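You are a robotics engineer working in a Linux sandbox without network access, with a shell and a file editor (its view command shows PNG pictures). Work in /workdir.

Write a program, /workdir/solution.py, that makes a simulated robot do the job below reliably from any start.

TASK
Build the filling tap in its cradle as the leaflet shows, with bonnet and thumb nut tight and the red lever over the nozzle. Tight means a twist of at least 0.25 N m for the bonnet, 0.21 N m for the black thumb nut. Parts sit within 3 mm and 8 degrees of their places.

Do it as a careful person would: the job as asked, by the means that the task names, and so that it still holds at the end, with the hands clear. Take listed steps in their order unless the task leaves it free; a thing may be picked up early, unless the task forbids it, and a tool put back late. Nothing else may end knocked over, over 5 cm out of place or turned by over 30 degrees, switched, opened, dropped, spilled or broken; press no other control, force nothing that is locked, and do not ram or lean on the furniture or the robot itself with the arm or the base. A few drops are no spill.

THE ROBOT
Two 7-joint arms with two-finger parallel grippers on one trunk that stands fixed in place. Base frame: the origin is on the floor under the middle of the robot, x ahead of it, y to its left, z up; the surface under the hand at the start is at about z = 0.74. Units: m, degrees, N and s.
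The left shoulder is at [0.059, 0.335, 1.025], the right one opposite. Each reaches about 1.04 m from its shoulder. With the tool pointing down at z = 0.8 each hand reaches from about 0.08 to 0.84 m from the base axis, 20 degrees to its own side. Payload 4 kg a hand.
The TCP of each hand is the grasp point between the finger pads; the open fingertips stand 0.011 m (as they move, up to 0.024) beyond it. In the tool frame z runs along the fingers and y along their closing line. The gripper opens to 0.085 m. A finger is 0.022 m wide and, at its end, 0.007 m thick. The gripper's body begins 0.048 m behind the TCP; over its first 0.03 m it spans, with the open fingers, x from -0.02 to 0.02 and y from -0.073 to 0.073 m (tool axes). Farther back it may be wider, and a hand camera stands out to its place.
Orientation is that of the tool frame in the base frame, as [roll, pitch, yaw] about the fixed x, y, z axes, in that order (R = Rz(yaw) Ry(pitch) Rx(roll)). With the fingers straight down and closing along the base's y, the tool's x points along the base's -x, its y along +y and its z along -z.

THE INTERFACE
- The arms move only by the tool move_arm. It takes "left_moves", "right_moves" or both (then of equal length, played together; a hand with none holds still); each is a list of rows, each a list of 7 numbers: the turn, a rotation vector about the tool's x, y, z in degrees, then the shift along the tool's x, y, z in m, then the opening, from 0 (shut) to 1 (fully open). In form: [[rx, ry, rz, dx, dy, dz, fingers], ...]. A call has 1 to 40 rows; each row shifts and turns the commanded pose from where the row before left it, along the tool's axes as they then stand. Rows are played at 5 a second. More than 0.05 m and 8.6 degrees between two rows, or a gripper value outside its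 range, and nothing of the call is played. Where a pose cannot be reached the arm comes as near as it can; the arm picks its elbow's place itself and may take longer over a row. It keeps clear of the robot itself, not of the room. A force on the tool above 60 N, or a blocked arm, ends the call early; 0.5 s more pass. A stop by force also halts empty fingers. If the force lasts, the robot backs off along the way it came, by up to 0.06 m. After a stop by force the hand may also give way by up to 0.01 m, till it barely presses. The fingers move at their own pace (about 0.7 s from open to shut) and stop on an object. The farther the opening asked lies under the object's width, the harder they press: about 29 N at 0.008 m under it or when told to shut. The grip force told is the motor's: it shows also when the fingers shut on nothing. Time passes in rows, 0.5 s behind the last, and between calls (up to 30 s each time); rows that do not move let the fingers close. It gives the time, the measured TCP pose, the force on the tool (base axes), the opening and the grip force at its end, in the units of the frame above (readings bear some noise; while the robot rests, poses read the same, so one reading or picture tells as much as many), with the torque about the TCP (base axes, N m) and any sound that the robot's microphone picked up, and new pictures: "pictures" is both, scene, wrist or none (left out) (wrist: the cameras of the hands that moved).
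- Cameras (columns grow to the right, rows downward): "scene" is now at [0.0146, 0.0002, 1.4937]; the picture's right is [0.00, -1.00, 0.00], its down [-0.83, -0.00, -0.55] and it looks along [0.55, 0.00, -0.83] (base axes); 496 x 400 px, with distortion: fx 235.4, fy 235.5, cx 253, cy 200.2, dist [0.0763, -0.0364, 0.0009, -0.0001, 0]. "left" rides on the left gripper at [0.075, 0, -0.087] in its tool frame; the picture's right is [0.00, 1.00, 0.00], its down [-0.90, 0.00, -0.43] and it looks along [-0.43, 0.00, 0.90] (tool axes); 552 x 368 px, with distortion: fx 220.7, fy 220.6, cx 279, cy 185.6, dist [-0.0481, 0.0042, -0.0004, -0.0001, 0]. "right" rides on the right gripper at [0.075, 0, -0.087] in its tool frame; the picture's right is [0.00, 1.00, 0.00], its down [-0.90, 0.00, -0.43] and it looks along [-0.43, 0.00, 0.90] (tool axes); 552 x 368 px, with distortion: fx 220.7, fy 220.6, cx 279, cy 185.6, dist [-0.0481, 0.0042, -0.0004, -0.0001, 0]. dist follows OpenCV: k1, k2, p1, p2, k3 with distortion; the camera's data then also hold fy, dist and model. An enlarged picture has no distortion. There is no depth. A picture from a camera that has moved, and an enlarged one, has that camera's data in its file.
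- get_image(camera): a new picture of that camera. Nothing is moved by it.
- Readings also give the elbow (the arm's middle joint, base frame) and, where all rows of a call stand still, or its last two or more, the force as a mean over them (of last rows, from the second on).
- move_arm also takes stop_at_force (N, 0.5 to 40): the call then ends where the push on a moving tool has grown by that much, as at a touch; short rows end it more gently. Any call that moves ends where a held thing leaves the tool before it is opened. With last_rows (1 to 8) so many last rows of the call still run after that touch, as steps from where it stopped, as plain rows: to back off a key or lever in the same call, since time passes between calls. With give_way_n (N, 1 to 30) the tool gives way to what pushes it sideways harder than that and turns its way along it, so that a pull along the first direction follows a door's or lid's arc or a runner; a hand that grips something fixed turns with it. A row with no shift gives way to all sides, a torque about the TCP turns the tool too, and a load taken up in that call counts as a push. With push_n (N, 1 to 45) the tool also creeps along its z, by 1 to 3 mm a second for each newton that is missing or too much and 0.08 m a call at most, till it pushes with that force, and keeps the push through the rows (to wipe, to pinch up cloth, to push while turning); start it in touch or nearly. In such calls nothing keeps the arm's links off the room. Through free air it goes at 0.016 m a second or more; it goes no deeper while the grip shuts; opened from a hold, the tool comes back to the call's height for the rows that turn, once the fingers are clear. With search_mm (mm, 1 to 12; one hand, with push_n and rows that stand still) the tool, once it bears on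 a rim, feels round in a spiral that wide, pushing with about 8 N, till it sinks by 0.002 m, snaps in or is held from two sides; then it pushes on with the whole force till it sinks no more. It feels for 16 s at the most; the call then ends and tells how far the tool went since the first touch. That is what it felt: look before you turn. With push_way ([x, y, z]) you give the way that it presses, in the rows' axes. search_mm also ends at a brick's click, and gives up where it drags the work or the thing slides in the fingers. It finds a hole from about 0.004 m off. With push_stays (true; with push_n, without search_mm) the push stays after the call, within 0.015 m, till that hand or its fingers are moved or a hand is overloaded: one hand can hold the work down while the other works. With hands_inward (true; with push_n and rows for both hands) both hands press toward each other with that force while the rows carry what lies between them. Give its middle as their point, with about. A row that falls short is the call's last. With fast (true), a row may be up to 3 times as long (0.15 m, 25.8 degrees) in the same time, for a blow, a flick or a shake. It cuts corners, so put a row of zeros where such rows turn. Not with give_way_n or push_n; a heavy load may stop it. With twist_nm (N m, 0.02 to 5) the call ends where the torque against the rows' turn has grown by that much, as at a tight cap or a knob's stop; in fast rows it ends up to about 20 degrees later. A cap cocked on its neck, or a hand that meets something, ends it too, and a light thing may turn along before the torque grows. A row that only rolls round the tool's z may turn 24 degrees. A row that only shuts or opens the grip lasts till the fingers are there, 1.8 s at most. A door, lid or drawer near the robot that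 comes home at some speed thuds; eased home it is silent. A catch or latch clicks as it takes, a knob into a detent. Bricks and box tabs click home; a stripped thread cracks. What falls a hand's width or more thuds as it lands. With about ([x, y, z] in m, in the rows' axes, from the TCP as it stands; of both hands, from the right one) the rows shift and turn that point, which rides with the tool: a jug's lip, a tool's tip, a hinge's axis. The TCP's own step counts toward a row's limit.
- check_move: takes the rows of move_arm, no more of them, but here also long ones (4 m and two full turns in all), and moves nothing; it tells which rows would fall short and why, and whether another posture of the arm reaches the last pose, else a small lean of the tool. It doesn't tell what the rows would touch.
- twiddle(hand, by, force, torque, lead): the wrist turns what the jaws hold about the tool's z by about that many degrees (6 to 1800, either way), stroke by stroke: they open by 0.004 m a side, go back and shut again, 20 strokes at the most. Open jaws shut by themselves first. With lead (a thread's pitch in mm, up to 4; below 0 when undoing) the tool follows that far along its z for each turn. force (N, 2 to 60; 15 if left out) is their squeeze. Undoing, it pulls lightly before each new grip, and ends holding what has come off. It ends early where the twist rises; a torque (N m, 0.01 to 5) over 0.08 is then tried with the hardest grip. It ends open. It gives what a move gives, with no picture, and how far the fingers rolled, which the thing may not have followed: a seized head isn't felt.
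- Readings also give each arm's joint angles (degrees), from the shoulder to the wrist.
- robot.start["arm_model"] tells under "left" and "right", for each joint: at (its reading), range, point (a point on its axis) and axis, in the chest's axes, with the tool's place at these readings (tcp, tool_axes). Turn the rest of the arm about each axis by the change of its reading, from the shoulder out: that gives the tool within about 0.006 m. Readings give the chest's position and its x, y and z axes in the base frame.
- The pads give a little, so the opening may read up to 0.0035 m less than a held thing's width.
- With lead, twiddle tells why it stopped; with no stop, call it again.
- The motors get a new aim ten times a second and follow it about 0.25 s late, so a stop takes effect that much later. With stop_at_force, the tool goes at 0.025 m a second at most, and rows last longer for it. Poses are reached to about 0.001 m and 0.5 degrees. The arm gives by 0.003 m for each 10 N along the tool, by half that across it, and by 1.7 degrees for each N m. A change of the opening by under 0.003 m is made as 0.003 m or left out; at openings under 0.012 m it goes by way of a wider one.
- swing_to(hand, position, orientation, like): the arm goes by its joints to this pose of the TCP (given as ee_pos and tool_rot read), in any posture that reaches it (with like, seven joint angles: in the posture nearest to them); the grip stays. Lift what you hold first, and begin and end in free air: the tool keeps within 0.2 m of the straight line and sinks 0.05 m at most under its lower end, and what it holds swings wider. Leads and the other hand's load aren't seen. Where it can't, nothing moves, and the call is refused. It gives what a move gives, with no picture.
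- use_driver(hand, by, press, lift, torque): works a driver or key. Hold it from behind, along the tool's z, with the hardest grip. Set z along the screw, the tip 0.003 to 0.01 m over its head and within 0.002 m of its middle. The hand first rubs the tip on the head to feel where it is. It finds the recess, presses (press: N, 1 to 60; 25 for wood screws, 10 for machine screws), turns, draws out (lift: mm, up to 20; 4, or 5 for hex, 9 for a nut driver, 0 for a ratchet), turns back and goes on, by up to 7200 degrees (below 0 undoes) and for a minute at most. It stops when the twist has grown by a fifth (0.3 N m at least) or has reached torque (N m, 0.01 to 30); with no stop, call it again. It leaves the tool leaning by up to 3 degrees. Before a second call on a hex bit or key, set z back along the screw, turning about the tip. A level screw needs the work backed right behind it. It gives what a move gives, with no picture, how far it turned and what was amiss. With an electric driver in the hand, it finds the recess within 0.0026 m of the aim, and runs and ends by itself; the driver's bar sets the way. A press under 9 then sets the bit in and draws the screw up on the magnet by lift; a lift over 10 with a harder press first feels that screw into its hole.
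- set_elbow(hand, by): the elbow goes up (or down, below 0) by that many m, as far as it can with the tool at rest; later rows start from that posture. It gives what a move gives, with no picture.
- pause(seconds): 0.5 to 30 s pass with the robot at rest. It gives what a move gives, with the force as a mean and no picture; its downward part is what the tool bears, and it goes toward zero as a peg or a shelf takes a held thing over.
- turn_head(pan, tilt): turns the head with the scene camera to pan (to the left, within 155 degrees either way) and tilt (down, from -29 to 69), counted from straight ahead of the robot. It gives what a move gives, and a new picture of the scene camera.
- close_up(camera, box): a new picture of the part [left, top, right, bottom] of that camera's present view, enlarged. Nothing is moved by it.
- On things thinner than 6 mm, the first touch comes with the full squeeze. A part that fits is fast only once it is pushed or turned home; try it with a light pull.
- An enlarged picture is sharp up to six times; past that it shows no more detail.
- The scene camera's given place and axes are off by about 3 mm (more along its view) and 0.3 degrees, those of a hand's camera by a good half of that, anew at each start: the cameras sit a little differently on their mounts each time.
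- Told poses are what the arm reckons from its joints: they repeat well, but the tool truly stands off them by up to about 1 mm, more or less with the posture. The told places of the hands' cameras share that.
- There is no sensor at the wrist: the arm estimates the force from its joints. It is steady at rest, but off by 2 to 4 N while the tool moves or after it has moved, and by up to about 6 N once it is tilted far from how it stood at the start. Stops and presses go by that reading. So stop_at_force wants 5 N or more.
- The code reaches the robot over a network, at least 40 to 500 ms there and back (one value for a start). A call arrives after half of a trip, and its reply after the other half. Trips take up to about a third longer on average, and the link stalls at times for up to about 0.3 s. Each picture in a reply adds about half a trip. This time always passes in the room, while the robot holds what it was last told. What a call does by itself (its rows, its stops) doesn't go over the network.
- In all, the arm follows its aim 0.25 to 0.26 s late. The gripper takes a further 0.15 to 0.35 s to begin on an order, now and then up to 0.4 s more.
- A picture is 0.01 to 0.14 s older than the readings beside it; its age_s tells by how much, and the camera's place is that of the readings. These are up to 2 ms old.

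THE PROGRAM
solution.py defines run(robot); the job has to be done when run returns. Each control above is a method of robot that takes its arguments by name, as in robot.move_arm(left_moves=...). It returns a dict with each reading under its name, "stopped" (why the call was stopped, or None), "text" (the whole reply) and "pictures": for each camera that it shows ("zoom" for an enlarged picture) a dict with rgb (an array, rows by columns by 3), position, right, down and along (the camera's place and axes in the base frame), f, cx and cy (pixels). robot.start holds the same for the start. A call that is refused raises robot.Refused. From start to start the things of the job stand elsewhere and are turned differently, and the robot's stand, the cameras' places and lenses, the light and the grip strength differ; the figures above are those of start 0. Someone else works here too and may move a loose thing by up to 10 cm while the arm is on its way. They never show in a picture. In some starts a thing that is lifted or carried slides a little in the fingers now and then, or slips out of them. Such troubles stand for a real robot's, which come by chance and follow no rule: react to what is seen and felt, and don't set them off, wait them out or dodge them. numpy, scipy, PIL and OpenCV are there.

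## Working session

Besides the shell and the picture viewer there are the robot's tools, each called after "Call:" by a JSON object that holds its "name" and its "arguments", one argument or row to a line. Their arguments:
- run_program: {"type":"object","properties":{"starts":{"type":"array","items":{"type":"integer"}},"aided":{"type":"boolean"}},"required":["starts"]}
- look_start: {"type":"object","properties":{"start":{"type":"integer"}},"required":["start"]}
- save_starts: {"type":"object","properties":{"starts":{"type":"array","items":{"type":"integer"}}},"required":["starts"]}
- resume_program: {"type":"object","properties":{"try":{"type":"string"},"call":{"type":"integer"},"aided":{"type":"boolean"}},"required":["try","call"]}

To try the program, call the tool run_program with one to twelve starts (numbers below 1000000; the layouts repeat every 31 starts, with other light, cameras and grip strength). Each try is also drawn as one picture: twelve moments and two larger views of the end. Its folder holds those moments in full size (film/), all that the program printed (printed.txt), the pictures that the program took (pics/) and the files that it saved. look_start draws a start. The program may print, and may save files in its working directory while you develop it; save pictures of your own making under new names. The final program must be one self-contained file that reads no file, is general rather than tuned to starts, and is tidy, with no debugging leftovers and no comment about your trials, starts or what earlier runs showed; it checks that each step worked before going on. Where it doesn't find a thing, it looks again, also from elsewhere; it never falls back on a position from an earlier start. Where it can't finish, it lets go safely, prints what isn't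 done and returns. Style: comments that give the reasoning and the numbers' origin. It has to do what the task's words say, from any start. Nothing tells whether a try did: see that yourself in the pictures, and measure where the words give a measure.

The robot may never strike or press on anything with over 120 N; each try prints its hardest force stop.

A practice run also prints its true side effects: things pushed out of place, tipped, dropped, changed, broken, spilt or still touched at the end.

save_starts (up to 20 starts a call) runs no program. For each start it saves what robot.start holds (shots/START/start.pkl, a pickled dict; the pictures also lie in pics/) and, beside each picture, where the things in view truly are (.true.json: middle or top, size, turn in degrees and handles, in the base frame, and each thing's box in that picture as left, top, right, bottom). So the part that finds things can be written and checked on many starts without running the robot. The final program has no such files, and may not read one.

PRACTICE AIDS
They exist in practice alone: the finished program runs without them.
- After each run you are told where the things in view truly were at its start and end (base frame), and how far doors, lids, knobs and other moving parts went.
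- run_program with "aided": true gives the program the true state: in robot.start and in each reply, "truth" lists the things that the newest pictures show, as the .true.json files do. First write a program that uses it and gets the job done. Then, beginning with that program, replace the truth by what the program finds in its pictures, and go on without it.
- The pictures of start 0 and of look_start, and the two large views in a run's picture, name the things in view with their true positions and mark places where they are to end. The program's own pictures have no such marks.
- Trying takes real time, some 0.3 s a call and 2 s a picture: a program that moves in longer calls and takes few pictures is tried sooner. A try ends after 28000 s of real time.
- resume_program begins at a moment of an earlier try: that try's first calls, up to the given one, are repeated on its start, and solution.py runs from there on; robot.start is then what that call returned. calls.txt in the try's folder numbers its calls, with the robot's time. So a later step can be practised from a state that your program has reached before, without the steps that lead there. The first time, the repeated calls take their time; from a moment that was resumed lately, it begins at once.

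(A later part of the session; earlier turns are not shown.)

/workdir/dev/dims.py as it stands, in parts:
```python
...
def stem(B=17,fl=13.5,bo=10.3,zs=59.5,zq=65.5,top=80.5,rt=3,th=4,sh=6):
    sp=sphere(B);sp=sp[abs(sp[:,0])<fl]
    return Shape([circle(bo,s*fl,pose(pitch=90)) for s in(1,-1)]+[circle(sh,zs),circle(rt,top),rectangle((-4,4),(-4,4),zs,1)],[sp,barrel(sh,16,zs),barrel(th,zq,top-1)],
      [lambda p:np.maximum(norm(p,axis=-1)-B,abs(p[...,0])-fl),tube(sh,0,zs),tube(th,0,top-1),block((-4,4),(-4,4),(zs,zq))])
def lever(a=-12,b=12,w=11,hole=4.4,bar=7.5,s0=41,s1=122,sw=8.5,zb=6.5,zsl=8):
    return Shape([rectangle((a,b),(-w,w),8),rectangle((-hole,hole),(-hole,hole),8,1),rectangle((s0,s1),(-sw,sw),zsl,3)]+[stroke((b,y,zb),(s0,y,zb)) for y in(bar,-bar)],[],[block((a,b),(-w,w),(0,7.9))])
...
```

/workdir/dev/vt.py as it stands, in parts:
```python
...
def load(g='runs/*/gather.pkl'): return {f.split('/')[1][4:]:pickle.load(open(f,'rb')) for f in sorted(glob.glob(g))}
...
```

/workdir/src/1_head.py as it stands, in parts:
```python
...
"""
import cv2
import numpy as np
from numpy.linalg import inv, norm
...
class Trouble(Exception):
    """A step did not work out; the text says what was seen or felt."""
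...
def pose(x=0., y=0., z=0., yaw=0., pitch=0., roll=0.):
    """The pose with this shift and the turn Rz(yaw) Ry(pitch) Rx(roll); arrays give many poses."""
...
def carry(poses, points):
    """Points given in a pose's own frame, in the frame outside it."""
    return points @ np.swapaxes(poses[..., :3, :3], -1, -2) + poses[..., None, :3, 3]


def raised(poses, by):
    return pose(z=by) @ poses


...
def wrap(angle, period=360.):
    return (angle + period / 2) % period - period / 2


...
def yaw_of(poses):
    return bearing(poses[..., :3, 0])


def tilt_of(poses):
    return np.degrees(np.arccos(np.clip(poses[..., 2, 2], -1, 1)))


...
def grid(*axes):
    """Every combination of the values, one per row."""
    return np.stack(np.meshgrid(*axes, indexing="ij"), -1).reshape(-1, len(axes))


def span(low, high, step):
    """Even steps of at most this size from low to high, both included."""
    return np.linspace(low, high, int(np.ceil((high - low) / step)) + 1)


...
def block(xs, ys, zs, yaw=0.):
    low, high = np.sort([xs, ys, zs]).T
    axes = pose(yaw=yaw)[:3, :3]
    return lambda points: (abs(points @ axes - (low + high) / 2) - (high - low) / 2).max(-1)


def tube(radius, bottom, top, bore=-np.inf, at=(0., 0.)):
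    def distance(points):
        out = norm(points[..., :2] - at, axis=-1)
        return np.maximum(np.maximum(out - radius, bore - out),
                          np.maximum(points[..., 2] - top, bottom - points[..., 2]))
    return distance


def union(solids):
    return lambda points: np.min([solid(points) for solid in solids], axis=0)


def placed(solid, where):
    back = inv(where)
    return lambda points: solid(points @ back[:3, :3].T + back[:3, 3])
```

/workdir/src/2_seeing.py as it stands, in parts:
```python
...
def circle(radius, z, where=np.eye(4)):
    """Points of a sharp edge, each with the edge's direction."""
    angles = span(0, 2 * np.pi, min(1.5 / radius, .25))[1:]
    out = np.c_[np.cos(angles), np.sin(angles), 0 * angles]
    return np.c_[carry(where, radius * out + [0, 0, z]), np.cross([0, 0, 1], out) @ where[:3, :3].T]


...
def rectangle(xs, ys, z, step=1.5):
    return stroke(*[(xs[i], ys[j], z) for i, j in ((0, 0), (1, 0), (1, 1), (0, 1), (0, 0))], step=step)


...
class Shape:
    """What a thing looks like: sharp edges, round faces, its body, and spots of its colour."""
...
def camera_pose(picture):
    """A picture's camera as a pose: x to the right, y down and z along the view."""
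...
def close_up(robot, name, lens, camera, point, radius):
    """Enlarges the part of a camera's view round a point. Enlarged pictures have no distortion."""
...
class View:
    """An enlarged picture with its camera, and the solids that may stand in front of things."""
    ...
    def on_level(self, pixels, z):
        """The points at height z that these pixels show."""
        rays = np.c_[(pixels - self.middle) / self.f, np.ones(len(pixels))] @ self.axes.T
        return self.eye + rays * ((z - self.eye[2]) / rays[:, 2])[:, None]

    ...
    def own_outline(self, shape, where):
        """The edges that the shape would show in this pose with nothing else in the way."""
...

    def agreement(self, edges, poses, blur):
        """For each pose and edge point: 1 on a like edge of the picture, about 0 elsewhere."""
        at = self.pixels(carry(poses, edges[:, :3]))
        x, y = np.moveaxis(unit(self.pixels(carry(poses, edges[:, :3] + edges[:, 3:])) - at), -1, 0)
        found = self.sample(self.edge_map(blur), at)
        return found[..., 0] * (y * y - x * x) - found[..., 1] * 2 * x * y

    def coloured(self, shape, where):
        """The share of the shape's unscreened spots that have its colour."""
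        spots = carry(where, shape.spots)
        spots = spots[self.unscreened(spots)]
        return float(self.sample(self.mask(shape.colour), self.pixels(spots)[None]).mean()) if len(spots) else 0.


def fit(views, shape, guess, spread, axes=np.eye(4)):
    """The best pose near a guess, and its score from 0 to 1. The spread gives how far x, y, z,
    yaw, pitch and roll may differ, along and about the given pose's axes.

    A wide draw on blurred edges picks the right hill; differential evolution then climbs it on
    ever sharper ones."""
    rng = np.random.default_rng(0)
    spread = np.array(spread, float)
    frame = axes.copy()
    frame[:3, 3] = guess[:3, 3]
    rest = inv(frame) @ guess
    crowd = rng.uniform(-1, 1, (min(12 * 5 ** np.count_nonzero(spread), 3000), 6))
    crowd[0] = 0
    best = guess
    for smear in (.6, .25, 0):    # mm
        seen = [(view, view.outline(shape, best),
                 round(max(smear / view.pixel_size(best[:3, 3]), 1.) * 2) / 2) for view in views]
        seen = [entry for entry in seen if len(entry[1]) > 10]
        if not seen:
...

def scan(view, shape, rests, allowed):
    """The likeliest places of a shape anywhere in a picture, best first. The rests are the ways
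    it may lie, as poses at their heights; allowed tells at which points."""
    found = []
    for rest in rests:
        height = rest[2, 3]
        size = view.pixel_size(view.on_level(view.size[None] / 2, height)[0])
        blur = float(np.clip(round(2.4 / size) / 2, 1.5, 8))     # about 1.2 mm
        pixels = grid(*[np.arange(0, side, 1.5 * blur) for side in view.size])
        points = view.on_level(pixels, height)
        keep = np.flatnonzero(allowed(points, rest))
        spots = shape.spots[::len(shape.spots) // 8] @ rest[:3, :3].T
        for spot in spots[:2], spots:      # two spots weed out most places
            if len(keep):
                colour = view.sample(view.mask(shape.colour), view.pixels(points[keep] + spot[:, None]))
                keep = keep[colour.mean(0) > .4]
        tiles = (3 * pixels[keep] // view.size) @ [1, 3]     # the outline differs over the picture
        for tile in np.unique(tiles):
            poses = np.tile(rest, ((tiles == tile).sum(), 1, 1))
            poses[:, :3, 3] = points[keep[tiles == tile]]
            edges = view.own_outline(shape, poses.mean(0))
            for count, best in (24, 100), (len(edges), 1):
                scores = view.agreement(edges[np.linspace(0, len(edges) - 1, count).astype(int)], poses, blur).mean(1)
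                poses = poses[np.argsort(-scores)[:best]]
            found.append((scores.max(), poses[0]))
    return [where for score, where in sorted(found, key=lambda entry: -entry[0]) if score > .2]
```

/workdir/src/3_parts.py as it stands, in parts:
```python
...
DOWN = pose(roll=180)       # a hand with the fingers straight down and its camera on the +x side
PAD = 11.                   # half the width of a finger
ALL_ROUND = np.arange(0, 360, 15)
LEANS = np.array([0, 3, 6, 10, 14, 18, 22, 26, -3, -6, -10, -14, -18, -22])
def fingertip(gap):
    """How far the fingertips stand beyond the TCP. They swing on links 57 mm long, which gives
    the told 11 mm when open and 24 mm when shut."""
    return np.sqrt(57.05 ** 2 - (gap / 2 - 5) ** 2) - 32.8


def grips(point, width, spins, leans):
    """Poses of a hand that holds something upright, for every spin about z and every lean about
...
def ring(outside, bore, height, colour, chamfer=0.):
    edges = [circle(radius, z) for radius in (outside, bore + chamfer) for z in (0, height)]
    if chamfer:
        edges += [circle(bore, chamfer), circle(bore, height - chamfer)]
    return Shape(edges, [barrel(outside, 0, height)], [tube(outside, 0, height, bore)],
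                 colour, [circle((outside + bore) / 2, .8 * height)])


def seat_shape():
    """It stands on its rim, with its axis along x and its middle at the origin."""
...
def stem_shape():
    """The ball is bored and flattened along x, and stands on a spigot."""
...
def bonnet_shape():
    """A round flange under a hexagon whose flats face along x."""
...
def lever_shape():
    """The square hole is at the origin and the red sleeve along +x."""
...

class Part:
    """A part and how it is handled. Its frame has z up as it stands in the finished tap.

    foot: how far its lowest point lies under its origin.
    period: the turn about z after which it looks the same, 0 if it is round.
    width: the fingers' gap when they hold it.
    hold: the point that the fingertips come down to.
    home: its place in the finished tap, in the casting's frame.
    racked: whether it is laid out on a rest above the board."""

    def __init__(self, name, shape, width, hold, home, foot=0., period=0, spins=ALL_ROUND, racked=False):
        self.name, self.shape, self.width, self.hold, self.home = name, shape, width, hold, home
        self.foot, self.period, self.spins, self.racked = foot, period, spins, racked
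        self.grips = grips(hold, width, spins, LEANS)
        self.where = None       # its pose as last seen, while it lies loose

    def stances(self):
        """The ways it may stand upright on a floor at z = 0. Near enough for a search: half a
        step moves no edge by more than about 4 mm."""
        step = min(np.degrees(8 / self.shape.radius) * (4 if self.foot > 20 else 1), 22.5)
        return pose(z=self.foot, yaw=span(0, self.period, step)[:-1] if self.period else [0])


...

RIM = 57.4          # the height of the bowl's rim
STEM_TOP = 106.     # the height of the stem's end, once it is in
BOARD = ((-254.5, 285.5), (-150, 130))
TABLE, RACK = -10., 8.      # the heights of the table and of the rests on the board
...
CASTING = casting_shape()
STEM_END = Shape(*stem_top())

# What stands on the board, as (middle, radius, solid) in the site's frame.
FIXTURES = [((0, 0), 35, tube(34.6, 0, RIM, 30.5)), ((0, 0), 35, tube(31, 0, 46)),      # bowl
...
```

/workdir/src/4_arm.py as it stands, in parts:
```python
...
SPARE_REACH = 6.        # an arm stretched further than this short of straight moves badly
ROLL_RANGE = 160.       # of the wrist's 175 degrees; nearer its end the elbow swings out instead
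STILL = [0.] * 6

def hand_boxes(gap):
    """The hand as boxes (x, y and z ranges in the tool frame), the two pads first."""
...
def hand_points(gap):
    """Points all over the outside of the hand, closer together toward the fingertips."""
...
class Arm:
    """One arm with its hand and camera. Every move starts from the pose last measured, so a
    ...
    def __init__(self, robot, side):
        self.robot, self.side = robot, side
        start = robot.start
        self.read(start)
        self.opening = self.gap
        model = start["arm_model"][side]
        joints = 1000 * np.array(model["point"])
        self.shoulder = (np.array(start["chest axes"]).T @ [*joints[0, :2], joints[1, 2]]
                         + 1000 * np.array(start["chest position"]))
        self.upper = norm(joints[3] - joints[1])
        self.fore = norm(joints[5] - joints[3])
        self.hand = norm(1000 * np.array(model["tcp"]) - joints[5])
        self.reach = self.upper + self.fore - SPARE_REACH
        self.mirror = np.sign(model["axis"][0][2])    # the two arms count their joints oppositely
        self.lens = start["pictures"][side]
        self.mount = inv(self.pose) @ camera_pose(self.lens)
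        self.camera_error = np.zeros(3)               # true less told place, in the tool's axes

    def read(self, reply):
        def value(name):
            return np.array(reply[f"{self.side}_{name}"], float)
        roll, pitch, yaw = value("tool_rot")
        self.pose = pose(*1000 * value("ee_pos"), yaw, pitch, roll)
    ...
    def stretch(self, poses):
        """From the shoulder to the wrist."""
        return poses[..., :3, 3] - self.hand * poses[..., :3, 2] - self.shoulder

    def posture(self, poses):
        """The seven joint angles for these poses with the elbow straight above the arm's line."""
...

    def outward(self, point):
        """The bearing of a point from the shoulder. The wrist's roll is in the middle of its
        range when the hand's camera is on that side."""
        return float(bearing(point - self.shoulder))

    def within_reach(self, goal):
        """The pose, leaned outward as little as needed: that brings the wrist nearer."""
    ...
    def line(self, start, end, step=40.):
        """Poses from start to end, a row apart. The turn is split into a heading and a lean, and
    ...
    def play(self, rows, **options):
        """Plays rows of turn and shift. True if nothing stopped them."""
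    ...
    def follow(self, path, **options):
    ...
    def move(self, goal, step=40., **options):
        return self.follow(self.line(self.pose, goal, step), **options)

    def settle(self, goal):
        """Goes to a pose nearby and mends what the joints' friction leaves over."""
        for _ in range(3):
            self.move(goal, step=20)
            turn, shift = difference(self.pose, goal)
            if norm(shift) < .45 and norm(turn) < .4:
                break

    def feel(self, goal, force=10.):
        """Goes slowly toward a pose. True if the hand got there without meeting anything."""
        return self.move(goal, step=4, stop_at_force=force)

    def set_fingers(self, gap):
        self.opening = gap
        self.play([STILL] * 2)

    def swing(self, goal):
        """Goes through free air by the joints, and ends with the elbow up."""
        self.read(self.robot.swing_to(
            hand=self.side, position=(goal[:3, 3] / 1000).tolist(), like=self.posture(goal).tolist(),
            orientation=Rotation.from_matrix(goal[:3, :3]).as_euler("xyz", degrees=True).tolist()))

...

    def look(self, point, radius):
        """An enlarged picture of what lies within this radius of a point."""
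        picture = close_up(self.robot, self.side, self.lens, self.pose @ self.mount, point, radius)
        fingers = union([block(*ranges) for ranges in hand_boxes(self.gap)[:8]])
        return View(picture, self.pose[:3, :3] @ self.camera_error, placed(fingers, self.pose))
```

```bash
cd /workdir && python3 - <<'E'
import re
def sub(f,a,b):
    s=open(f).read(); assert s.count(a)==1,(f,a,s.count(a)); open(f,'w').write(s.replace(a,b))
sub('src/1_head.py','''def union(solids):
    return lambda points: np.min([solid(points) for solid in solids], axis=0)
''','''def union(solids):
    return lambda points: np.min([solid(points) for solid in solids], axis=0)


def bounded(solid, middle, radius):
    """The same solid, quicker: far from the circle that it stands in, that circle will do."""
    def distance(points):
        result = norm(points[..., :2] - middle, axis=-1) - radius
        near = result < 15
        result[near] = solid(points[near])
        return result
    return distance
''')
sub('src/1_head.py','import cv2\n','from dataclasses import dataclass\n\nimport cv2\n')
sub('src/2_seeing.py','''def fit(views, shape, guess, spread, axes=np.eye(4)):
    """The best pose near a guess, and its score from 0 to 1. The spread gives how far x, y, z,
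    yaw, pitch and roll may differ, along and about the given pose's axes.
''','''def fit(views, shape, guess, spread, frame=None):
    """The best pose near a guess, and its score from 0 to 1. The spread gives how far x, y, z,
    yaw, pitch and roll may differ, in a frame that stands upright in the guess unless it is given.
''')
sub('src/2_seeing.py','''    frame = axes.copy()
    frame[:3, 3] = guess[:3, 3]
''','''    frame = pose(*guess[:3, 3]) if frame is None else frame
''')
sub('src/2_seeing.py','''def scan(view''','''def refit(views, shape, guess, likely, possible, frame=None):
    """A fit within the likely spread, unless one within the possible spread is clearly better.
    The narrow fit is the more exact, since one picture says little about depth."""
    near, near_score = fit(views, shape, guess, likely, frame)
    far, far_score = fit(views, shape, guess, possible, frame)
    return (far, far_score) if far_score > near_score + .06 else (near, near_score)


def scan(view''')
s=open('src/3_parts.py').read()
a=s.index('class Part:');b=s.index('RIM = 57.4')
s=s[:a]+'''@dataclass(eq=False)
class Part:
    """A part and how it is handled. Its frame has z up as it stands in the finished tap."""
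    name: str
    shape: Shape
    home: np.ndarray        # its place in the finished tap, in the casting's frame
    width: float            # the fingers' gap when they hold it
    hold: tuple             # the point that the fingertips come down to
    drop: float = 0.        # how far above its home it is let go, for want of room for the fingers
    straddle: float = 14.   # the gap at which the fingertips can press on its top
    foot: float = 0.        # how far its lowest point lies under its origin
    period: float = 0.      # the turn about z after which it looks the same, 0 if it is round
    spins: tuple = tuple(ALL_ROUND)
    racked: bool = False    # whether it is laid out on a rest above the board
    lead: float = 0.        # its thread's pitch
    tight: float = 0.       # the twist that it needs, in N m
    where: np.ndarray = None    # its pose as last seen; None while it is lost or in a hand
    built: bool = False

    def __post_init__(self):
        self.grips = grips(self.hold, self.width, self.spins, LEANS)
        self.top = self.shape.points[:, 2].max()

    def turns(self):
        """The turns about z that make no difference to it."""
        return pose(yaw=np.arange(0, 360, self.period or 15))

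    def stances(self):
        """The ways it may stand upright on a floor at z = 0. Near enough for a search: half a
        step moves no edge by more than about 4 mm."""
        step = min(np.degrees(8 / norm(self.shape.points[:, :2], axis=1).max()), 22.5)
        return pose(z=self.foot, yaw=span(0, self.period, step)[:-1] if self.period else [0])


def make_parts():
    """The parts in the leaflet's order."""
    nut = Shape([circle(14.25, 13), circle(4.3, 13)], [], [tube(14.2, 0, 13, 4.3)], "black", [circle(9, 13)])
    return [
        # A seat is let go with the fingertips just over the rim; a third of it is in its slot by then.
        *[Part("blue seat ring", seat_shape(), pose(side * 16.55, 0, 27), 5.2, (0, 0, 5), drop=26.3,
               straddle=0, foot=16, period=180, spins=(90, 270)) for side in (-1, 1)],
        # Held by its square, the stem lines up with the pads, and so its bore with the pipe.
        Part("ball stem", stem_shape(), pose(z=25.2), 8, (0, 0, 61),
             straddle=0, foot=20.2, period=180, spins=(0, 90, 180, 270)),
        # The soft gasket only stays round when it is held by its wall. The inner finger's links
        # would then meet the stem's end 21 mm before the gasket is down.
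        Part("red gasket", ring(30.05, 24.05, 4, "red"), pose(z=46.5), 8.4, (0, 26, .5), drop=21.5,
             straddle=42, racked=True),
        Part("bonnet", bonnet_shape(), pose(z=50.3), 44.1, (0, 0, 13), drop=5.7,
             straddle=26, period=60, spins=tuple(range(30, 360, 60)), lead=2, tight=.25),
        Part("yellow packing", ring(9.85, 6.6, 10, "yellow", .8), pose(z=67.3), 19.7, (0, 0, 3), drop=6),
        Part("brown collar", ring(12.75, 6.55, 7, "brown", .8), pose(z=77), 25.5, (0, 0, 1.2), drop=.5),
        # 2 degrees off the nozzle's line, away from the stop pin, which it would only just clear.
        Part("red lever", lever_shape(), pose(z=85.2, yaw=2), 22, (0, 0, 1.2),
             period=360, spins=(0, 180), racked=True),
        Part("washer", ring(10.85, 4.45, 3, "steel"), pose(z=92.7), 21.7, (0, 0, .3), drop=4, racked=True),
        Part("black thumb nut", nut, pose(z=95.5), 30, (0, 0, 3), drop=8.2, lead=1.25, tight=.21)]


'''+s[b:]
a=s.index('# What stands on the board')
s=s[:a]+'''BOARD_EDGE = Shape([rectangle(*BOARD, 0, step=6)], [], [block(*BOARD, (TABLE, -1))])


def leaflet(points):
    """It leans back from just behind the board."""
    x, y, z = np.moveaxis(points, -1, 0)
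    return np.maximum((152 + .45 * z - y) / 1.1, abs(x - 40) - 220)


# What stands fixed, in the site's frame.
BOWL = bounded(tube(34.6, 0, RIM, 30.5), (0, 0), 35)
FIXTURES = [
    bounded(union([block((side * 33, end), (-14, 14), (0, 41)) for side, end in ((-1, -83), (1, 116))]     # pipe
                  + [block((side * 33, side * 60), (-17, 17), (0, 37)) for side in (-1, 1)]               # hexagons
                  + [block((side * 37, side * 59), (-28, 28), (0, 32)) for side in (-1, 1)]), (16, 0), 101),  # cradle
    bounded(tube(3, 0, 92.7, at=(54, -12.3)), (54, -12.3), 3),                                 # stop pin
    bounded(union([block((-197 + side * 14, -197 + side * 17.5), (-36, 6), (0, 32)) for side in (-1, 1)]
                  + [block((-214, -180), (-15 + side * 17, -15 + side * 21), (0, 32)) for side in (-1, 1)]),
            (-197, -15), 28),                                                                  # stem's holder
    bounded(union([block((x - 8, x + 8), (-114.5, -73.5), (0, 14)) for x in (-209.5, -154.5)]),
            (-182, -94), 45),                                                                  # seats' racks
    bounded(union([block((-225, -154), (y - 2.5, y + 2.5), (0, RACK - .5)) for y in (56, 94)]),
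            (-189.5, 75), 45),                                                                 # gasket's rails
    leaflet]
'''
open('src/3_parts.py','w').write(s)

sub('src/4_arm.py','''        self.camera_error = np.zeros(3)               # true less told place, in the tool's axes
''','''        self.camera_error = np.zeros(3)               # true less told place, in the tool's axes
        self.limits = np.array(model["range"])[:, 1] - SPARE_ANGLE
        self.casting = None     # the casting's pose by this arm's own reckoning
        self.load = None        # the part in the fingers
        self.held = None        # and its pose in the tool's frame
''')
sub('src/4_arm.py','''ROLL_RANGE = 160.       # of the wrist's 175 degrees; nearer its end the elbow swings out instead
''','''SPARE_ANGLE = 15.       # nearer to the end of a joint's range, the elbow swings out instead
''')
sub('src/4_arm.py','''    def outward(self''','''    def strain(self, poses):
        """How awkward these poses are: leaning, a rolled wrist and a stretched arm all count."""
        length, joints = norm(self.stretch(poses), axis=-1), self.posture(poses)
        cost = (180 - tilt_of(poses)) / 3 + (joints[..., 6] / 70) ** 2 + np.maximum(length - self.reach + 30, 0) / 10
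        return np.where((length <= self.reach) & (abs(joints) < self.limits).all(-1), cost, np.inf)

    def outward(self''')
sub('src/4_arm.py','''        """Goes slowly toward a pose. True if the hand got there without meeting anything."""
        return self.move(goal, step=4, stop_at_force=force)
''','''        """Goes gently down toward a pose, and gives the height that is left where it meets something.
        The force reading wanders, so a stop only counts when a second try gets no further."""
        for _ in range(4):
            before = self.pose[2, 3]
            arrived = self.move(goal, step=5, stop_at_force=force)
            left = self.pose[2, 3] - goal[2, 3]
            if arrived and left > 1.2:      # it bears on something, too lightly for a stop: ease off
                self.follow([raised(self.pose, left)])
            if arrived or left < 1.2 or before - self.pose[2, 3] < 1.5:
                break
        return left

    def push(self, rows, force, **options):
        """Plays rows while the hand presses straight down."""
        return self.play(rows, push_n=force, push_way=(-self.pose[2, :3]).tolist(), **options)
''')
s=open('src/4_arm.py').read()
a=s.index('    def look(self')
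s=s[:a]+'''    def screens(self, at):
        """What the hand itself puts in its camera's way, in a given pose."""
        solids = [block(*ranges) for ranges in hand_boxes(self.gap)[:8]]
        if self.load:
            solids.append(placed(self.load.shape.solid, self.held))
        return [placed(union(solids), at)]

    def look(self, point, radius, screens):
        """An enlarged picture of what lies within this radius of a point."""
        picture = close_up(self.robot, self.side, self.lens, self.pose @ self.mount, point, radius)
        return View(picture, self.pose[:3, :3] @ self.camera_error, screens)
'''
open('src/4_arm.py','w').write(s)
E
cat > src/5_job.py <<'E'


# ---------------------------------------------------------------------------- the job

TABLE_GUESS = 740.      # as told; each hand feels for the true height
SAFE = 120.             # whatever travels stays this far above the board: over the stem and the nut
SPARE_GAP = 8.          # the fingers come down 4 mm clear of a part on each side
SEEN = .33              # the score from which a fit counts; mere clutter stays under about 0.25
STROKE = 240            # a whole number of the hexagon's flats, and well inside the wrist's range


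class Job:
    def __init__(self, robot):
        self.robot = robot
        self.arms = [Arm(robot, side) for side in ("left", "right")]
        self.active = None      # the arm that is out over the board; the other one is parked
        self.parts = make_parts()
        self.stem, self.lever = self.parts[2], self.parts[7]
        self.site = None
        self.lens = None        # the scene camera's data, as the head stands
        self.scene_error = np.zeros(3)

    # The room as it is known

    def on_site(self, x, y, z=0.):
        return (self.site @ [x, y, z, 1])[:3]

    def solids(self, without=(), tap=True):
        """What stands about; the tap itself may be left out, to work on it."""
        fixed = [placed(solid, self.site) for solid in FIXTURES + [BOWL] * tap]
        return fixed + [bounded(placed(part.shape.solid, part.where), part.where[:2, 3], part.shape.radius)
                        for part in self.parts
                        if part.where is not None and part not in without and (tap or not part.built)]

    def loose(self):
        return [part for part in self.parts if not part.built and part is not getattr(self.active, "load", None)]

    def clearance(self, hand, cloud, solids):
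        """How near a hand comes to things when it is lowered straight into this pose."""
        points = carry(hand, cloud)
        points = np.vstack([points + [0, 0, rise] for rise in range(0, 100, 12)])
        low = points[:, 2] < self.site[2, 3] + SAFE
        low[:len(cloud)] = True
        return union(solids)(points[low]).min()

    def plan(self, stages, gap, arms=None):
        """Chooses among ways to do something. Each stage gives the hand's poses, as a table with a
        cell for each way, and the solids to keep clear of. Gives the arm and its pose at each stage."""
        cloud = hand_points(gap)
        tables = np.broadcast_arrays(*[poses for poses, _ in stages])
        ways = []
        for arm in arms or self.arms:
            costs = sum(arm.strain(poses) for poses, _ in stages) + 4 * (arm is not self.active)
            ways += [(costs[cell], arm, cell) for cell in zip(*np.nonzero(np.isfinite(costs)))]
        known, least, best = {}, np.inf, None
        for cost, arm, cell in sorted(ways, key=lambda way: way[0]):
            for table, (_, solids) in zip(tables, stages):
                if solids and cost < least:
                    key = table[cell].tobytes()
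                    if key not in known:
                        known[key] = self.clearance(table[cell], cloud, solids)
                    # Under 2 mm is within the errors of sight and arm; over 10 mm is ample.
                    cost += np.inf if known[key] < 2 else 1.5 * max(10 - known[key], 0)
            if cost < least:
                least, best = cost, (arm, [table[cell] for table in tables])
        if best is None:
            raise Trouble("no hand can get at it")
        return best

    # Getting about

    def overhead(self, arm, at):
        """The pose, raised till the fingers and their load are at the safe height."""
        points = grid((-PAD, PAD), (-30, 30), [fingertip(0)])
        if arm.load:
            points = np.vstack([points, carry(arm.held, arm.load.shape.points)])
        return raised(at, max(self.site[2, 3] + SAFE - carry(at, points)[:, 2].min(), 0))

    def go_over(self, arm, goal):
        """Straight up to the safe height, then across to above the goal."""
        top = arm.within_reach(self.overhead(arm, arm.pose))
        path = arm.line(arm.pose, top, step=15) + [top] if top[2, 3] > arm.pose[2, 3] + 2 else []
        if not arm.follow(path + arm.line(top, self.overhead(arm, goal))):
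            raise Trouble(f"the {arm.side} arm was stopped on its way: {arm.stopped}")

    def hover(self, arm, point, roll):
        """Takes the empty hand over a point, with its camera turned this far from outward."""
        self.go_over(arm, pose(*point, arm.outward(point) + roll) @ DOWN @ pose(x=-15))

    @staticmethod
    def parked(arm):
        """High and to the side: out of the other arm's way and of the head's view of the board."""
        side = np.sign(arm.shoulder[1])
        return pose(340, side * 420, 1030, side * 15) @ DOWN

    def use(self, arm):
        """Makes this arm the one that works; with None, both are parked."""
        if self.active not in (None, arm):
            self.go_over(self.active, self.parked(self.active))
        self.active = arm
        if arm and arm.casting is None:
            self.calibrate(arm)

    def nearest(self, point):
        return min(self.arms, key=lambda arm: norm(point - arm.shoulder) - 30 * (arm is self.active))

    # Finding things

    def scene(self, point, radius):
        picture = close_up(self.robot, "scene", self.lens, camera_pose(self.lens), point, radius)
        return View(picture, self.scene_error)

    def find_board(self):
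        """The green board gives the site but for a half turn, which the casting on it settles."""
        size, middle = np.ptp(BOARD, axis=1), np.mean(BOARD, axis=1)
        level = TABLE_GUESS - TABLE
        for pan, tilt in (0, 48), (25, 48), (-25, 48), (0, 30), (0, 65), (55, 48), (-55, 48):
            self.lens = self.robot.turn_head(pan=pan, tilt=tilt)["pictures"]["scene"]
            view = View(self.lens)
            mask = cv2.morphologyEx(view.mask("green").astype(np.uint8), cv2.MORPH_OPEN, np.ones((3, 3)))
            for outline in cv2.findContours(mask, cv2.RETR_EXTERNAL, cv2.CHAIN_APPROX_NONE)[0]:
                points = view.on_level(outline[:, 0], level)[:, :2].astype(np.float32)
                centre, sides, yaw = cv2.minAreaRect(points)
                if abs(np.sort(sides)[::-1] / size - 1).max() > .2:
                    continue
                whole, inner = self.scene([*centre, level], 250), self.scene([*centre, level], 100)
                rough = pose(*centre, level, yaw + 90 * (sides[0] < sides[1])) @ pose(*-middle)
                board, _ = fit([whole], BOARD_EDGE, rough, (20, 20, 0, 4, 0, 0))
                sites = board, board @ pose(*2 * middle, yaw=180)
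                found = [(*fit([inner], CASTING, site, (6, 6, 0, 0, 0, 0)), site) for site in sites]
                casting, score, _ = max(found, key=lambda entry: entry[1])
                if score > SEEN:
                    self.site = casting
                    return
        raise Trouble("the board with the casting is not to be seen")

    def calibrate(self, arm):
        """Finds the casting as this arm reckons, and how its camera really sits. The camera's error
        turns with the hand while the casting stays put, so looks from three sides part the two.
        A touch on the rim then parts the camera's error along its view from the board's height."""
        rim = self.on_site(0, 0, RIM)
        arm.opening, looks = 60., []
        for roll in 100, 0, -100:
            self.hover(arm, rim, roll)
            view = arm.look(rim, 55, arm.screens(arm.pose) + self.solids(tap=False)[len(FIXTURES):])
            where, score = fit([view], CASTING, self.site, (11, 11, 10, 2.5, 0, 0))
            if score < SEEN:
                raise Trouble(f"the {arm.side} hand's camera does not show the casting")
            looks.append((where, arm.pose))
        yaw = yaw_of(sum(where for where, _ in looks))

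        def solve(level):
            factors = np.vstack([np.c_[np.eye(3, 2), -hand[:3, :3]] for _, hand in looks])
            seen = np.concatenate([where[:3, 3] - [0, 0, level] for where, _ in looks])
            result = np.linalg.lstsq(factors, seen, rcond=None)[0]
            return pose(*result[:2], level, yaw), result[2:]

        casting, _ = solve(self.site[2, 3])
        # At a gap of 60 mm the pads come down on the rim at both sides.
        touches = casting @ grips((0, 0, RIM), 60, ALL_ROUND, LEANS)
        _, (touch,) = self.plan([(touches, self.solids(tap=False))], 60, [arm])
        self.go_over(arm, touch)
        level = casting[2, 3] + arm.feel(raised(touch, -20)) - 20
        if abs(level - casting[2, 3]) > 17:
            raise Trouble("the casting's rim is not to be felt where it was seen")
        arm.casting, arm.camera_error = solve(level)
        if sum(other.casting is not None for other in self.arms) == 1:
            self.align_scene(arm.casting[:3, 3] - self.site[:3, 3])

    def align_scene(self, error):
        """All that the head's camera has shown is off by as much as the casting was."""
        self.scene_error = self.scene_error + error
        self.site = pose(*error) @ self.site
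        for part in self.parts:
            if part.where is not None:
                part.where = pose(*error) @ part.where

    def search(self, views, extra_screens=()):
        """Looks through pictures for the parts that are lost. The bright and big ones go first, so
        that a hole or a shadow in them is not taken for a small grey one."""
        lost = [part for part in self.loose() if part.where is None]
        for part in sorted(lost, key=lambda part: (part.shape.colour in ("steel", "black"), -part.shape.radius)):
            solids = self.solids()
            others = union(solids[len(FIXTURES):])

            def allowed(points, rest):
                x, y, _ = carry(inv(self.site), points).T
                outside = np.max([BOARD[0][0] - x, x - BOARD[0][1], BOARD[1][0] - y, y - BOARD[1][1]], 0)
                on_board = rest[2, 3] - part.foot > self.site[2, 3] + TABLE / 2
                return (outside < 6 if on_board else outside > 0) & (y < 150) & (others(points + [0, 0, 2]) > 5)

            floors = {TABLE, 0., RACK * part.racked}
            rests = np.vstack([self.site @ pose(z=floor) @ part.stances() for floor in floors])
            found = [(SEEN + .05, None)]
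            for view in views:
                view.screens = solids + list(extra_screens)
                tried = []
                for guess in scan(view, part.shape, rests, allowed):
                    alike = sum(norm(guess[:3, 3] - other) < 8 for other in tried)
                    if len(tried) < 8 and alike < 3:
                        tried.append(guess[:3, 3])
                        where, score = fit([view], part.shape, guess, (3, 3, 0, 12 * bool(part.period), 0, 0))
                        if view.shown(part.shape, where) > .5 and view.coloured(part.shape, where) > .4:
                            found.append((score, where))
            part.where = max(found, key=lambda entry: entry[0])[1]

    def survey(self, needed):
        """Finds lost parts: with the head's camera on the board and round it, then with a hand's
        camera from above, first behind the casting, which hides that spot from the head."""
        def done():
            return all(part.where is not None for part in needed)
        if not done():
            self.use(None)
            self.search([self.scene(self.on_site(x, -10), 150) for x in (-170, 15, 200)])
        if not done():
            self.search([self.scene(self.on_site(x, y), 170) for x, y in ((-350, -60), (-120, -240), (160, -240), (380, -60))])
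        for x, y in (0, 80), (-170, 30), (190, 30), (0, -100), (-300, -80), (330, -80), (-130, -230), (160, -230):
            if done():
                return
            point = self.on_site(x, y)
            arm = self.nearest(point)
            self.use(arm)
            self.hover(arm, raised(pose(*point), 190)[:3, 3], 0)
            self.search([arm.look(point, 130, [])], arm.screens(arm.pose))

    def inspect(self, arm, part, grip):
        """Takes a close look at a part from two sides, and makes sure of its neighbours too: someone
        may have moved things since they were seen."""
        middle = carry(part.where, part.shape.points).mean(0)
        radius = norm(carry(part.where, part.shape.points) - middle, axis=1).max() + 14
        roll = arm.mirror * arm.posture(grip)[6]
        views = []
        for side in roll - np.copysign(75, roll), roll:
            self.hover(arm, middle, np.clip(side, -130, 130))
            views.append(arm.look(middle, radius, arm.screens(arm.pose) + self.solids([part])))
        # The polished ball looks much alike from all sides, so every heading gets a try.
        guesses = part.where @ (pose(yaw=np.arange(0, 180, 22.5)) if part is self.stem else np.eye(4)[None])
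        turn = 12 * bool(part.period)
        where, score = max((fit(views, part.shape, guess, (8, 8, 0, turn, 0, 0)) for guess in guesses),
                           key=lambda entry: entry[1])
        where, score = refit(views, part.shape, where, (1, 1, 0, turn / 3, 0, 0), (3, 3, 10, turn / 3, 12, 12))
        if score < SEEN:
            part.where = None
            raise Trouble("it is not where it was seen before")
        part.where = where
        wide = arm.look(middle, 120, [])
        for other in self.loose():
            if other is not part and other.where is not None:
                wide.screens = arm.screens(arm.pose) + self.solids([other])
                if wide.shown(other.shape, other.where) > .7:
                    where, score = fit([wide], other.shape, other.where, (8, 8, 0, 12 * bool(other.period), 0, 0))
                    other.where = where if score > SEEN - .05 else None
        self.search([wide], arm.screens(arm.pose))

    # Taking and placing

    def entry(self, part):
        """The height of a part's origin when it hangs 3 mm over the way into the tap."""
        return (STEM_TOP if self.stem.built else RIM) + part.foot + 3

    def plan_carry(self, part, goals):
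        """The arm, its pose when it takes the part, and its pose when it lets go at one of the goals."""
        takes = (part.where @ part.grips)[:, None]
        places = goals[None] @ part.grips[:, None]
        rise = max(self.site[2, 3] + self.entry(part) - goals[0, 2, 3], 0)
        arm, hands = self.plan([(takes, self.solids([part])), (places, self.solids([part], tap=False)),
                                (raised(takes, 25), []), (raised(places, rise), [])], part.width + SPARE_GAP)
        return arm, hands[0], hands[1]

    def fetch(self, part, goals):
        """Picks a part up. Gives the arm, and the goal that suits its grip."""
        arm, take, _ = self.plan_carry(part, goals)
        self.use(arm)
        arm.opening = part.width + SPARE_GAP
        self.inspect(arm, part, take)
        arm, take, place = self.plan_carry(part, goals)
        self.use(arm)
        self.reach_down(arm, take, part.width + SPARE_GAP)
        self.grasp(arm, part.width)
        goal = place @ inv(take) @ part.where
        arm.load, arm.held, part.where = part, inv(arm.pose) @ part.where, None
        arm.held[1, 3] = (inv(take) @ arm.pose @ arm.held)[1, 3]    # the closing fingers centre it
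        return arm, goal

    def reach_down(self, arm, goal, gap):
        arm.opening = gap
        self.go_over(arm, goal)
        arm.feel(raised(goal, 20))
        arm.settle(raised(goal, 20))
        if arm.feel(goal) > 2.5:
            raise Trouble("the fingers met something on their way down")

    @staticmethod
    def grasp(arm, width):
        arm.set_fingers(0)
        if not width - 3.5 < arm.gap < width + 2:      # the pads give by up to 3.5 mm
            found = arm.gap
            arm.set_fingers(max(found, width) + SPARE_GAP)
            raise Trouble(f"the fingers closed to {found:.0f} mm, not to {width:.0f} mm")

    @staticmethod
    def release(arm):
        """Opens by 5 mm or more, which leaves the gasket's inner finger clear of the stem."""
        part = arm.load
        arm.set_fingers(max(part.width + 5, 13.5))
        arm.load = None

    def sight(self, arm, goal):
        """Measures how the part sits in the fingers and where it has to go, from one pose of the
        hand, so that the errors of arm and camera cancel. Gives the hand's poses above the tap and at
        the goal."""
        part = arm.load
        spot = arm.casting @ pose(z=STEM_TOP - 7 if self.stem.built else RIM)
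        above = self.overhead(arm, arm.casting @ goal @ inv(arm.held))
        # The hand stands aside so that its load does not hide the spot from the camera.
        for aside in (-25, 0), (-45, 0), (-15, 32), (-60, 0):
            hand = arm.within_reach(pose(*pose(yaw=yaw_of(above))[:2, :2] @ aside) @ above)
            rays = View.rays(carry(spot, grid((-6, 6), (-6, 6), (-7, 7))), (hand @ arm.mount)[:3, 3])
            if union(arm.screens(hand))(rays).min() > 0:
                break
        self.go_over(arm, hand)
        if arm.gap < part.width - 3.5:
            raise Trouble("it slipped out of the fingers")

        guess = arm.pose @ arm.held
        view = arm.look(carry(guess, part.shape.points).mean(0), part.shape.radius + 8, arm.screens(arm.pose)[:1])
        where, score = refit([view], part.shape, guess, (2.5, 1.2, 0, 1.5, 1.5, 0), (7, 1.5, 7, 2, 15, 2),
                             arm.pose @ pose(z=fingertip(part.width) - 4))
        if score < SEEN:
            raise Trouble("it cannot be made out in the fingers")
        arm.held = inv(arm.pose) @ where

        view = arm.look(arm.casting[:3, 3] + [0, 0, 75], 50, arm.screens(arm.pose))
        top = bottom = arm.casting
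        if part.home[2, 3] < RIM:
            view.screens += self.solids(tap=False)[len(FIXTURES):] + [placed(STEM_END.solid, self.stem.where)] * self.stem.built
            where, score = fit([view], CASTING, arm.casting, (2, 2, 0, 1.5, 0, 0))
            top = bottom = where if score > SEEN else arm.casting
        if self.stem.built:
            view.screens = arm.screens(arm.pose) + self.solids([self.stem])[len(FIXTURES):]
            where, score = fit([view], STEM_END, arm.casting @ self.stem.home, (5, 5, 0, 10, 0, 0))
            if score > SEEN:
                top = pose(*where[:2, 3] - arm.casting[:2, 3]) @ arm.casting
            if part.home[2, 3] > RIM:
                bottom = top
        return (raised(top @ goal, self.entry(part) - goal[2, 3]) @ inv(arm.held),
                bottom @ goal @ inv(arm.held))

    def insert(self, arm, goal):
        """Lowers the held part into the tap. Where it catches, a steady push with a wiggle slides
        it over a chamfer; where that fails, the hand feels round for the hole."""
        for _ in range(3):
            above, down = self.sight(arm, goal)
            self.go_over(arm, above)
            arm.feel(above)
            arm.settle(above)
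            wiggle = [[*turn * arm.pose[2, :3], 0, 0, 0] for turn in (0, 0, 0, 2, 2, -2, -2, -2, -2, 2, 2, 0)]
            for rows, options in (None, {}), (wiggle, {}), (wiggle, {}), ([STILL] * 3, {"search_mm": 3}):
                if rows:
                    arm.push(rows, 10, **options)
                    down[:2, 3] = arm.pose[:2, 3]
                if arm.feel(down) < 1.3:
                    return
        raise Trouble("it does not go in")

    def look_at_tap(self, arm, part):
        """Where a part that was let go sits now, in the casting's frame."""
        home = arm.casting @ part.home
        views = []
        roll = arm.mirror * arm.posture(arm.pose)[6]
        for side in np.clip(roll, -130, 130), roll - np.copysign(100, roll):
            self.hover(arm, home[:3, 3], side)
            views.append(arm.look(carry(home, part.shape.points).mean(0), part.shape.radius + 14,
                                  arm.screens(arm.pose) + self.solids([part])))
        turn = min(part.period / 2, 10) if part.period != 60 else 30
        where, score = refit(views, part.shape, home, (1.5, 1.5, 2, turn, 2, 2), (4, 4, 12, turn, 12, 12))
        return inv(arm.casting) @ where, score

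    def put_in(self, part):
        goals = raised(part.home, part.drop) @ part.turns()
        arm, goal = self.fetch(part, self.site @ goals)
        self.insert(arm, inv(self.site) @ goal)
        if part.lead and 180 - tilt_of(arm.pose) < 3.5:
            roll = arm.mirror * arm.posture(arm.pose)[6]
            self.stroke(arm, roll + 140)
        self.release(arm)
        part.built, part.where = True, arm.casting @ part.home
        sits, score = self.look_at_tap(arm, part)
        part.where = arm.casting @ sits

    # Screwing

    @staticmethod
    def stroke(arm, angle):
        """Turns what the fingers hold clockwise under a light push. True if it turned freely."""
        count = int(angle / 12) + 1
        return arm.push([[0, 0, angle / count, 0, 0, 0]] * count + [STILL], 6, twist_nm=.2)

    def screw(self, part):
        arm = self.nearest(self.site[:3, 3])
        self.use(arm)
        sits, score = self.look_at_tap(arm, part)
        part.where = arm.casting @ sits
        hands = pose(*part.where[:3, 3], yaw_of(part.where)) @ grips((0, 0, part.top - 9.5), part.width, part.spins, [0])
        rolls = wrap(yaw_of(hands) - arm.outward(part.where[:3, 3]))
        start = arm.within_reach(hands[abs(rolls - STROKE / 2 + 10).argmin()])
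        self.reach_down(arm, start, part.width + 10)
        for _ in range(int((part.drop / part.lead + 3) * 360 / STROKE)):
            self.grasp(arm, part.width)
            height = arm.pose[2, 3]
            if not self.stroke(arm, STROKE):
                break
            arm.set_fingers(part.width + 10)
            arm.play([[0, 0, -24, 0, 0, 0]] * (STROKE // 24))
            start = raised(start, -part.lead * STROKE / 360)
            arm.settle(start)
        else:
            raise Trouble("it turns on and on without getting tight")
        for _ in range(12):
            loaded = arm.twist
            arm.set_fingers(part.width + 5)
            if abs(loaded - arm.twist) > 1.5 * part.tight:
                return
            arm.set_fingers(0)
            arm.play([[0, 0, 2, 0, 0, 0]] * 4 + [STILL] * 2, twist_nm=2 * part.tight)
        raise Trouble("it does not get tight")

    def line_up(self, part, point, width, yaw):
        """Turns the stem to a heading by closing the fingers on its square or on the lever."""
        hands = pose(z=part.home[2, 3], yaw=yaw) @ grips(point, width, part.spins, LEANS)
        arm, (hand,) = self.plan([(self.site @ hands, self.solids(tap=False))], width + 12)
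        self.use(arm)
        self.reach_down(arm, arm.casting @ inv(self.site) @ hand, width + 12)
        self.grasp(arm, width)
        arm.set_fingers(width + 12)
        return arm

    def build(self, part):
        self.survey([part])
        if part.where is None:
            raise Trouble("it is not to be seen")
        if part is self.lever:
            self.line_up(self.stem, self.stem.hold, self.stem.width, 2)
        self.put_in(part)
        if part.lead:
            self.screw(part)

    def work(self):
        for arm in self.arms:
            arm.swing(self.parked(arm))
        self.find_board()
        self.survey(self.parts)
        for part in self.parts:
            self.build(part)
        arm = self.line_up(self.lever, (80, 0, 1.5), 16.2, 1.8)
        self.look_at_tap(arm, self.lever)
        self.use(None)


def run(robot):
    Job(robot).work()
E
python3 - <<'E'
def sub(f,a,b):
    s=open(f).read(); assert s.count(a)==1,(f,a,s.count(a)); open(f,'w').write(s.replace(a,b))
sub('/workdir/src/2_seeing.py','''    def agreement(self''','''    def shown(self, shape, where):
        """The share of the shape's outline that lies in the picture with nothing in front of it."""
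        pixels = self.pixels(carry(where, self.outline(shape, where)[:, :3]))
        return ((0 < pixels) & (pixels < self.size)).all(1).sum() / max(len(self.own_outline(shape, where)), 1)

    def agreement(self''')
sub('/workdir/src/4_arm.py','''        solids = [block(*ranges) for ranges in hand_boxes(self.gap)[:8]]
        if self.load:
            solids.append(placed(self.load.shape.solid, self.held))
        return [placed(union(solids), at)]
''','''        fingers = placed(union([block(*ranges) for ranges in hand_boxes(self.gap)[:8]]), at)
        return [fingers, placed(self.load.shape.solid, at @ self.held)] if self.load else [fingers]
''')
E
cat > mk.sh <<'E'
#!/bin/bash
# mk.sh [dev suffix files]: concatenates the program
cd /workdir && cat src/[1-5]_*.py "$@" > solution.py && python3 -m py_compile solution.py && rm -rf __pycache__ && wc -l solution.py
E
chmod +x mk.sh; ./mk.sh
```

```text
1211 solution.py
```

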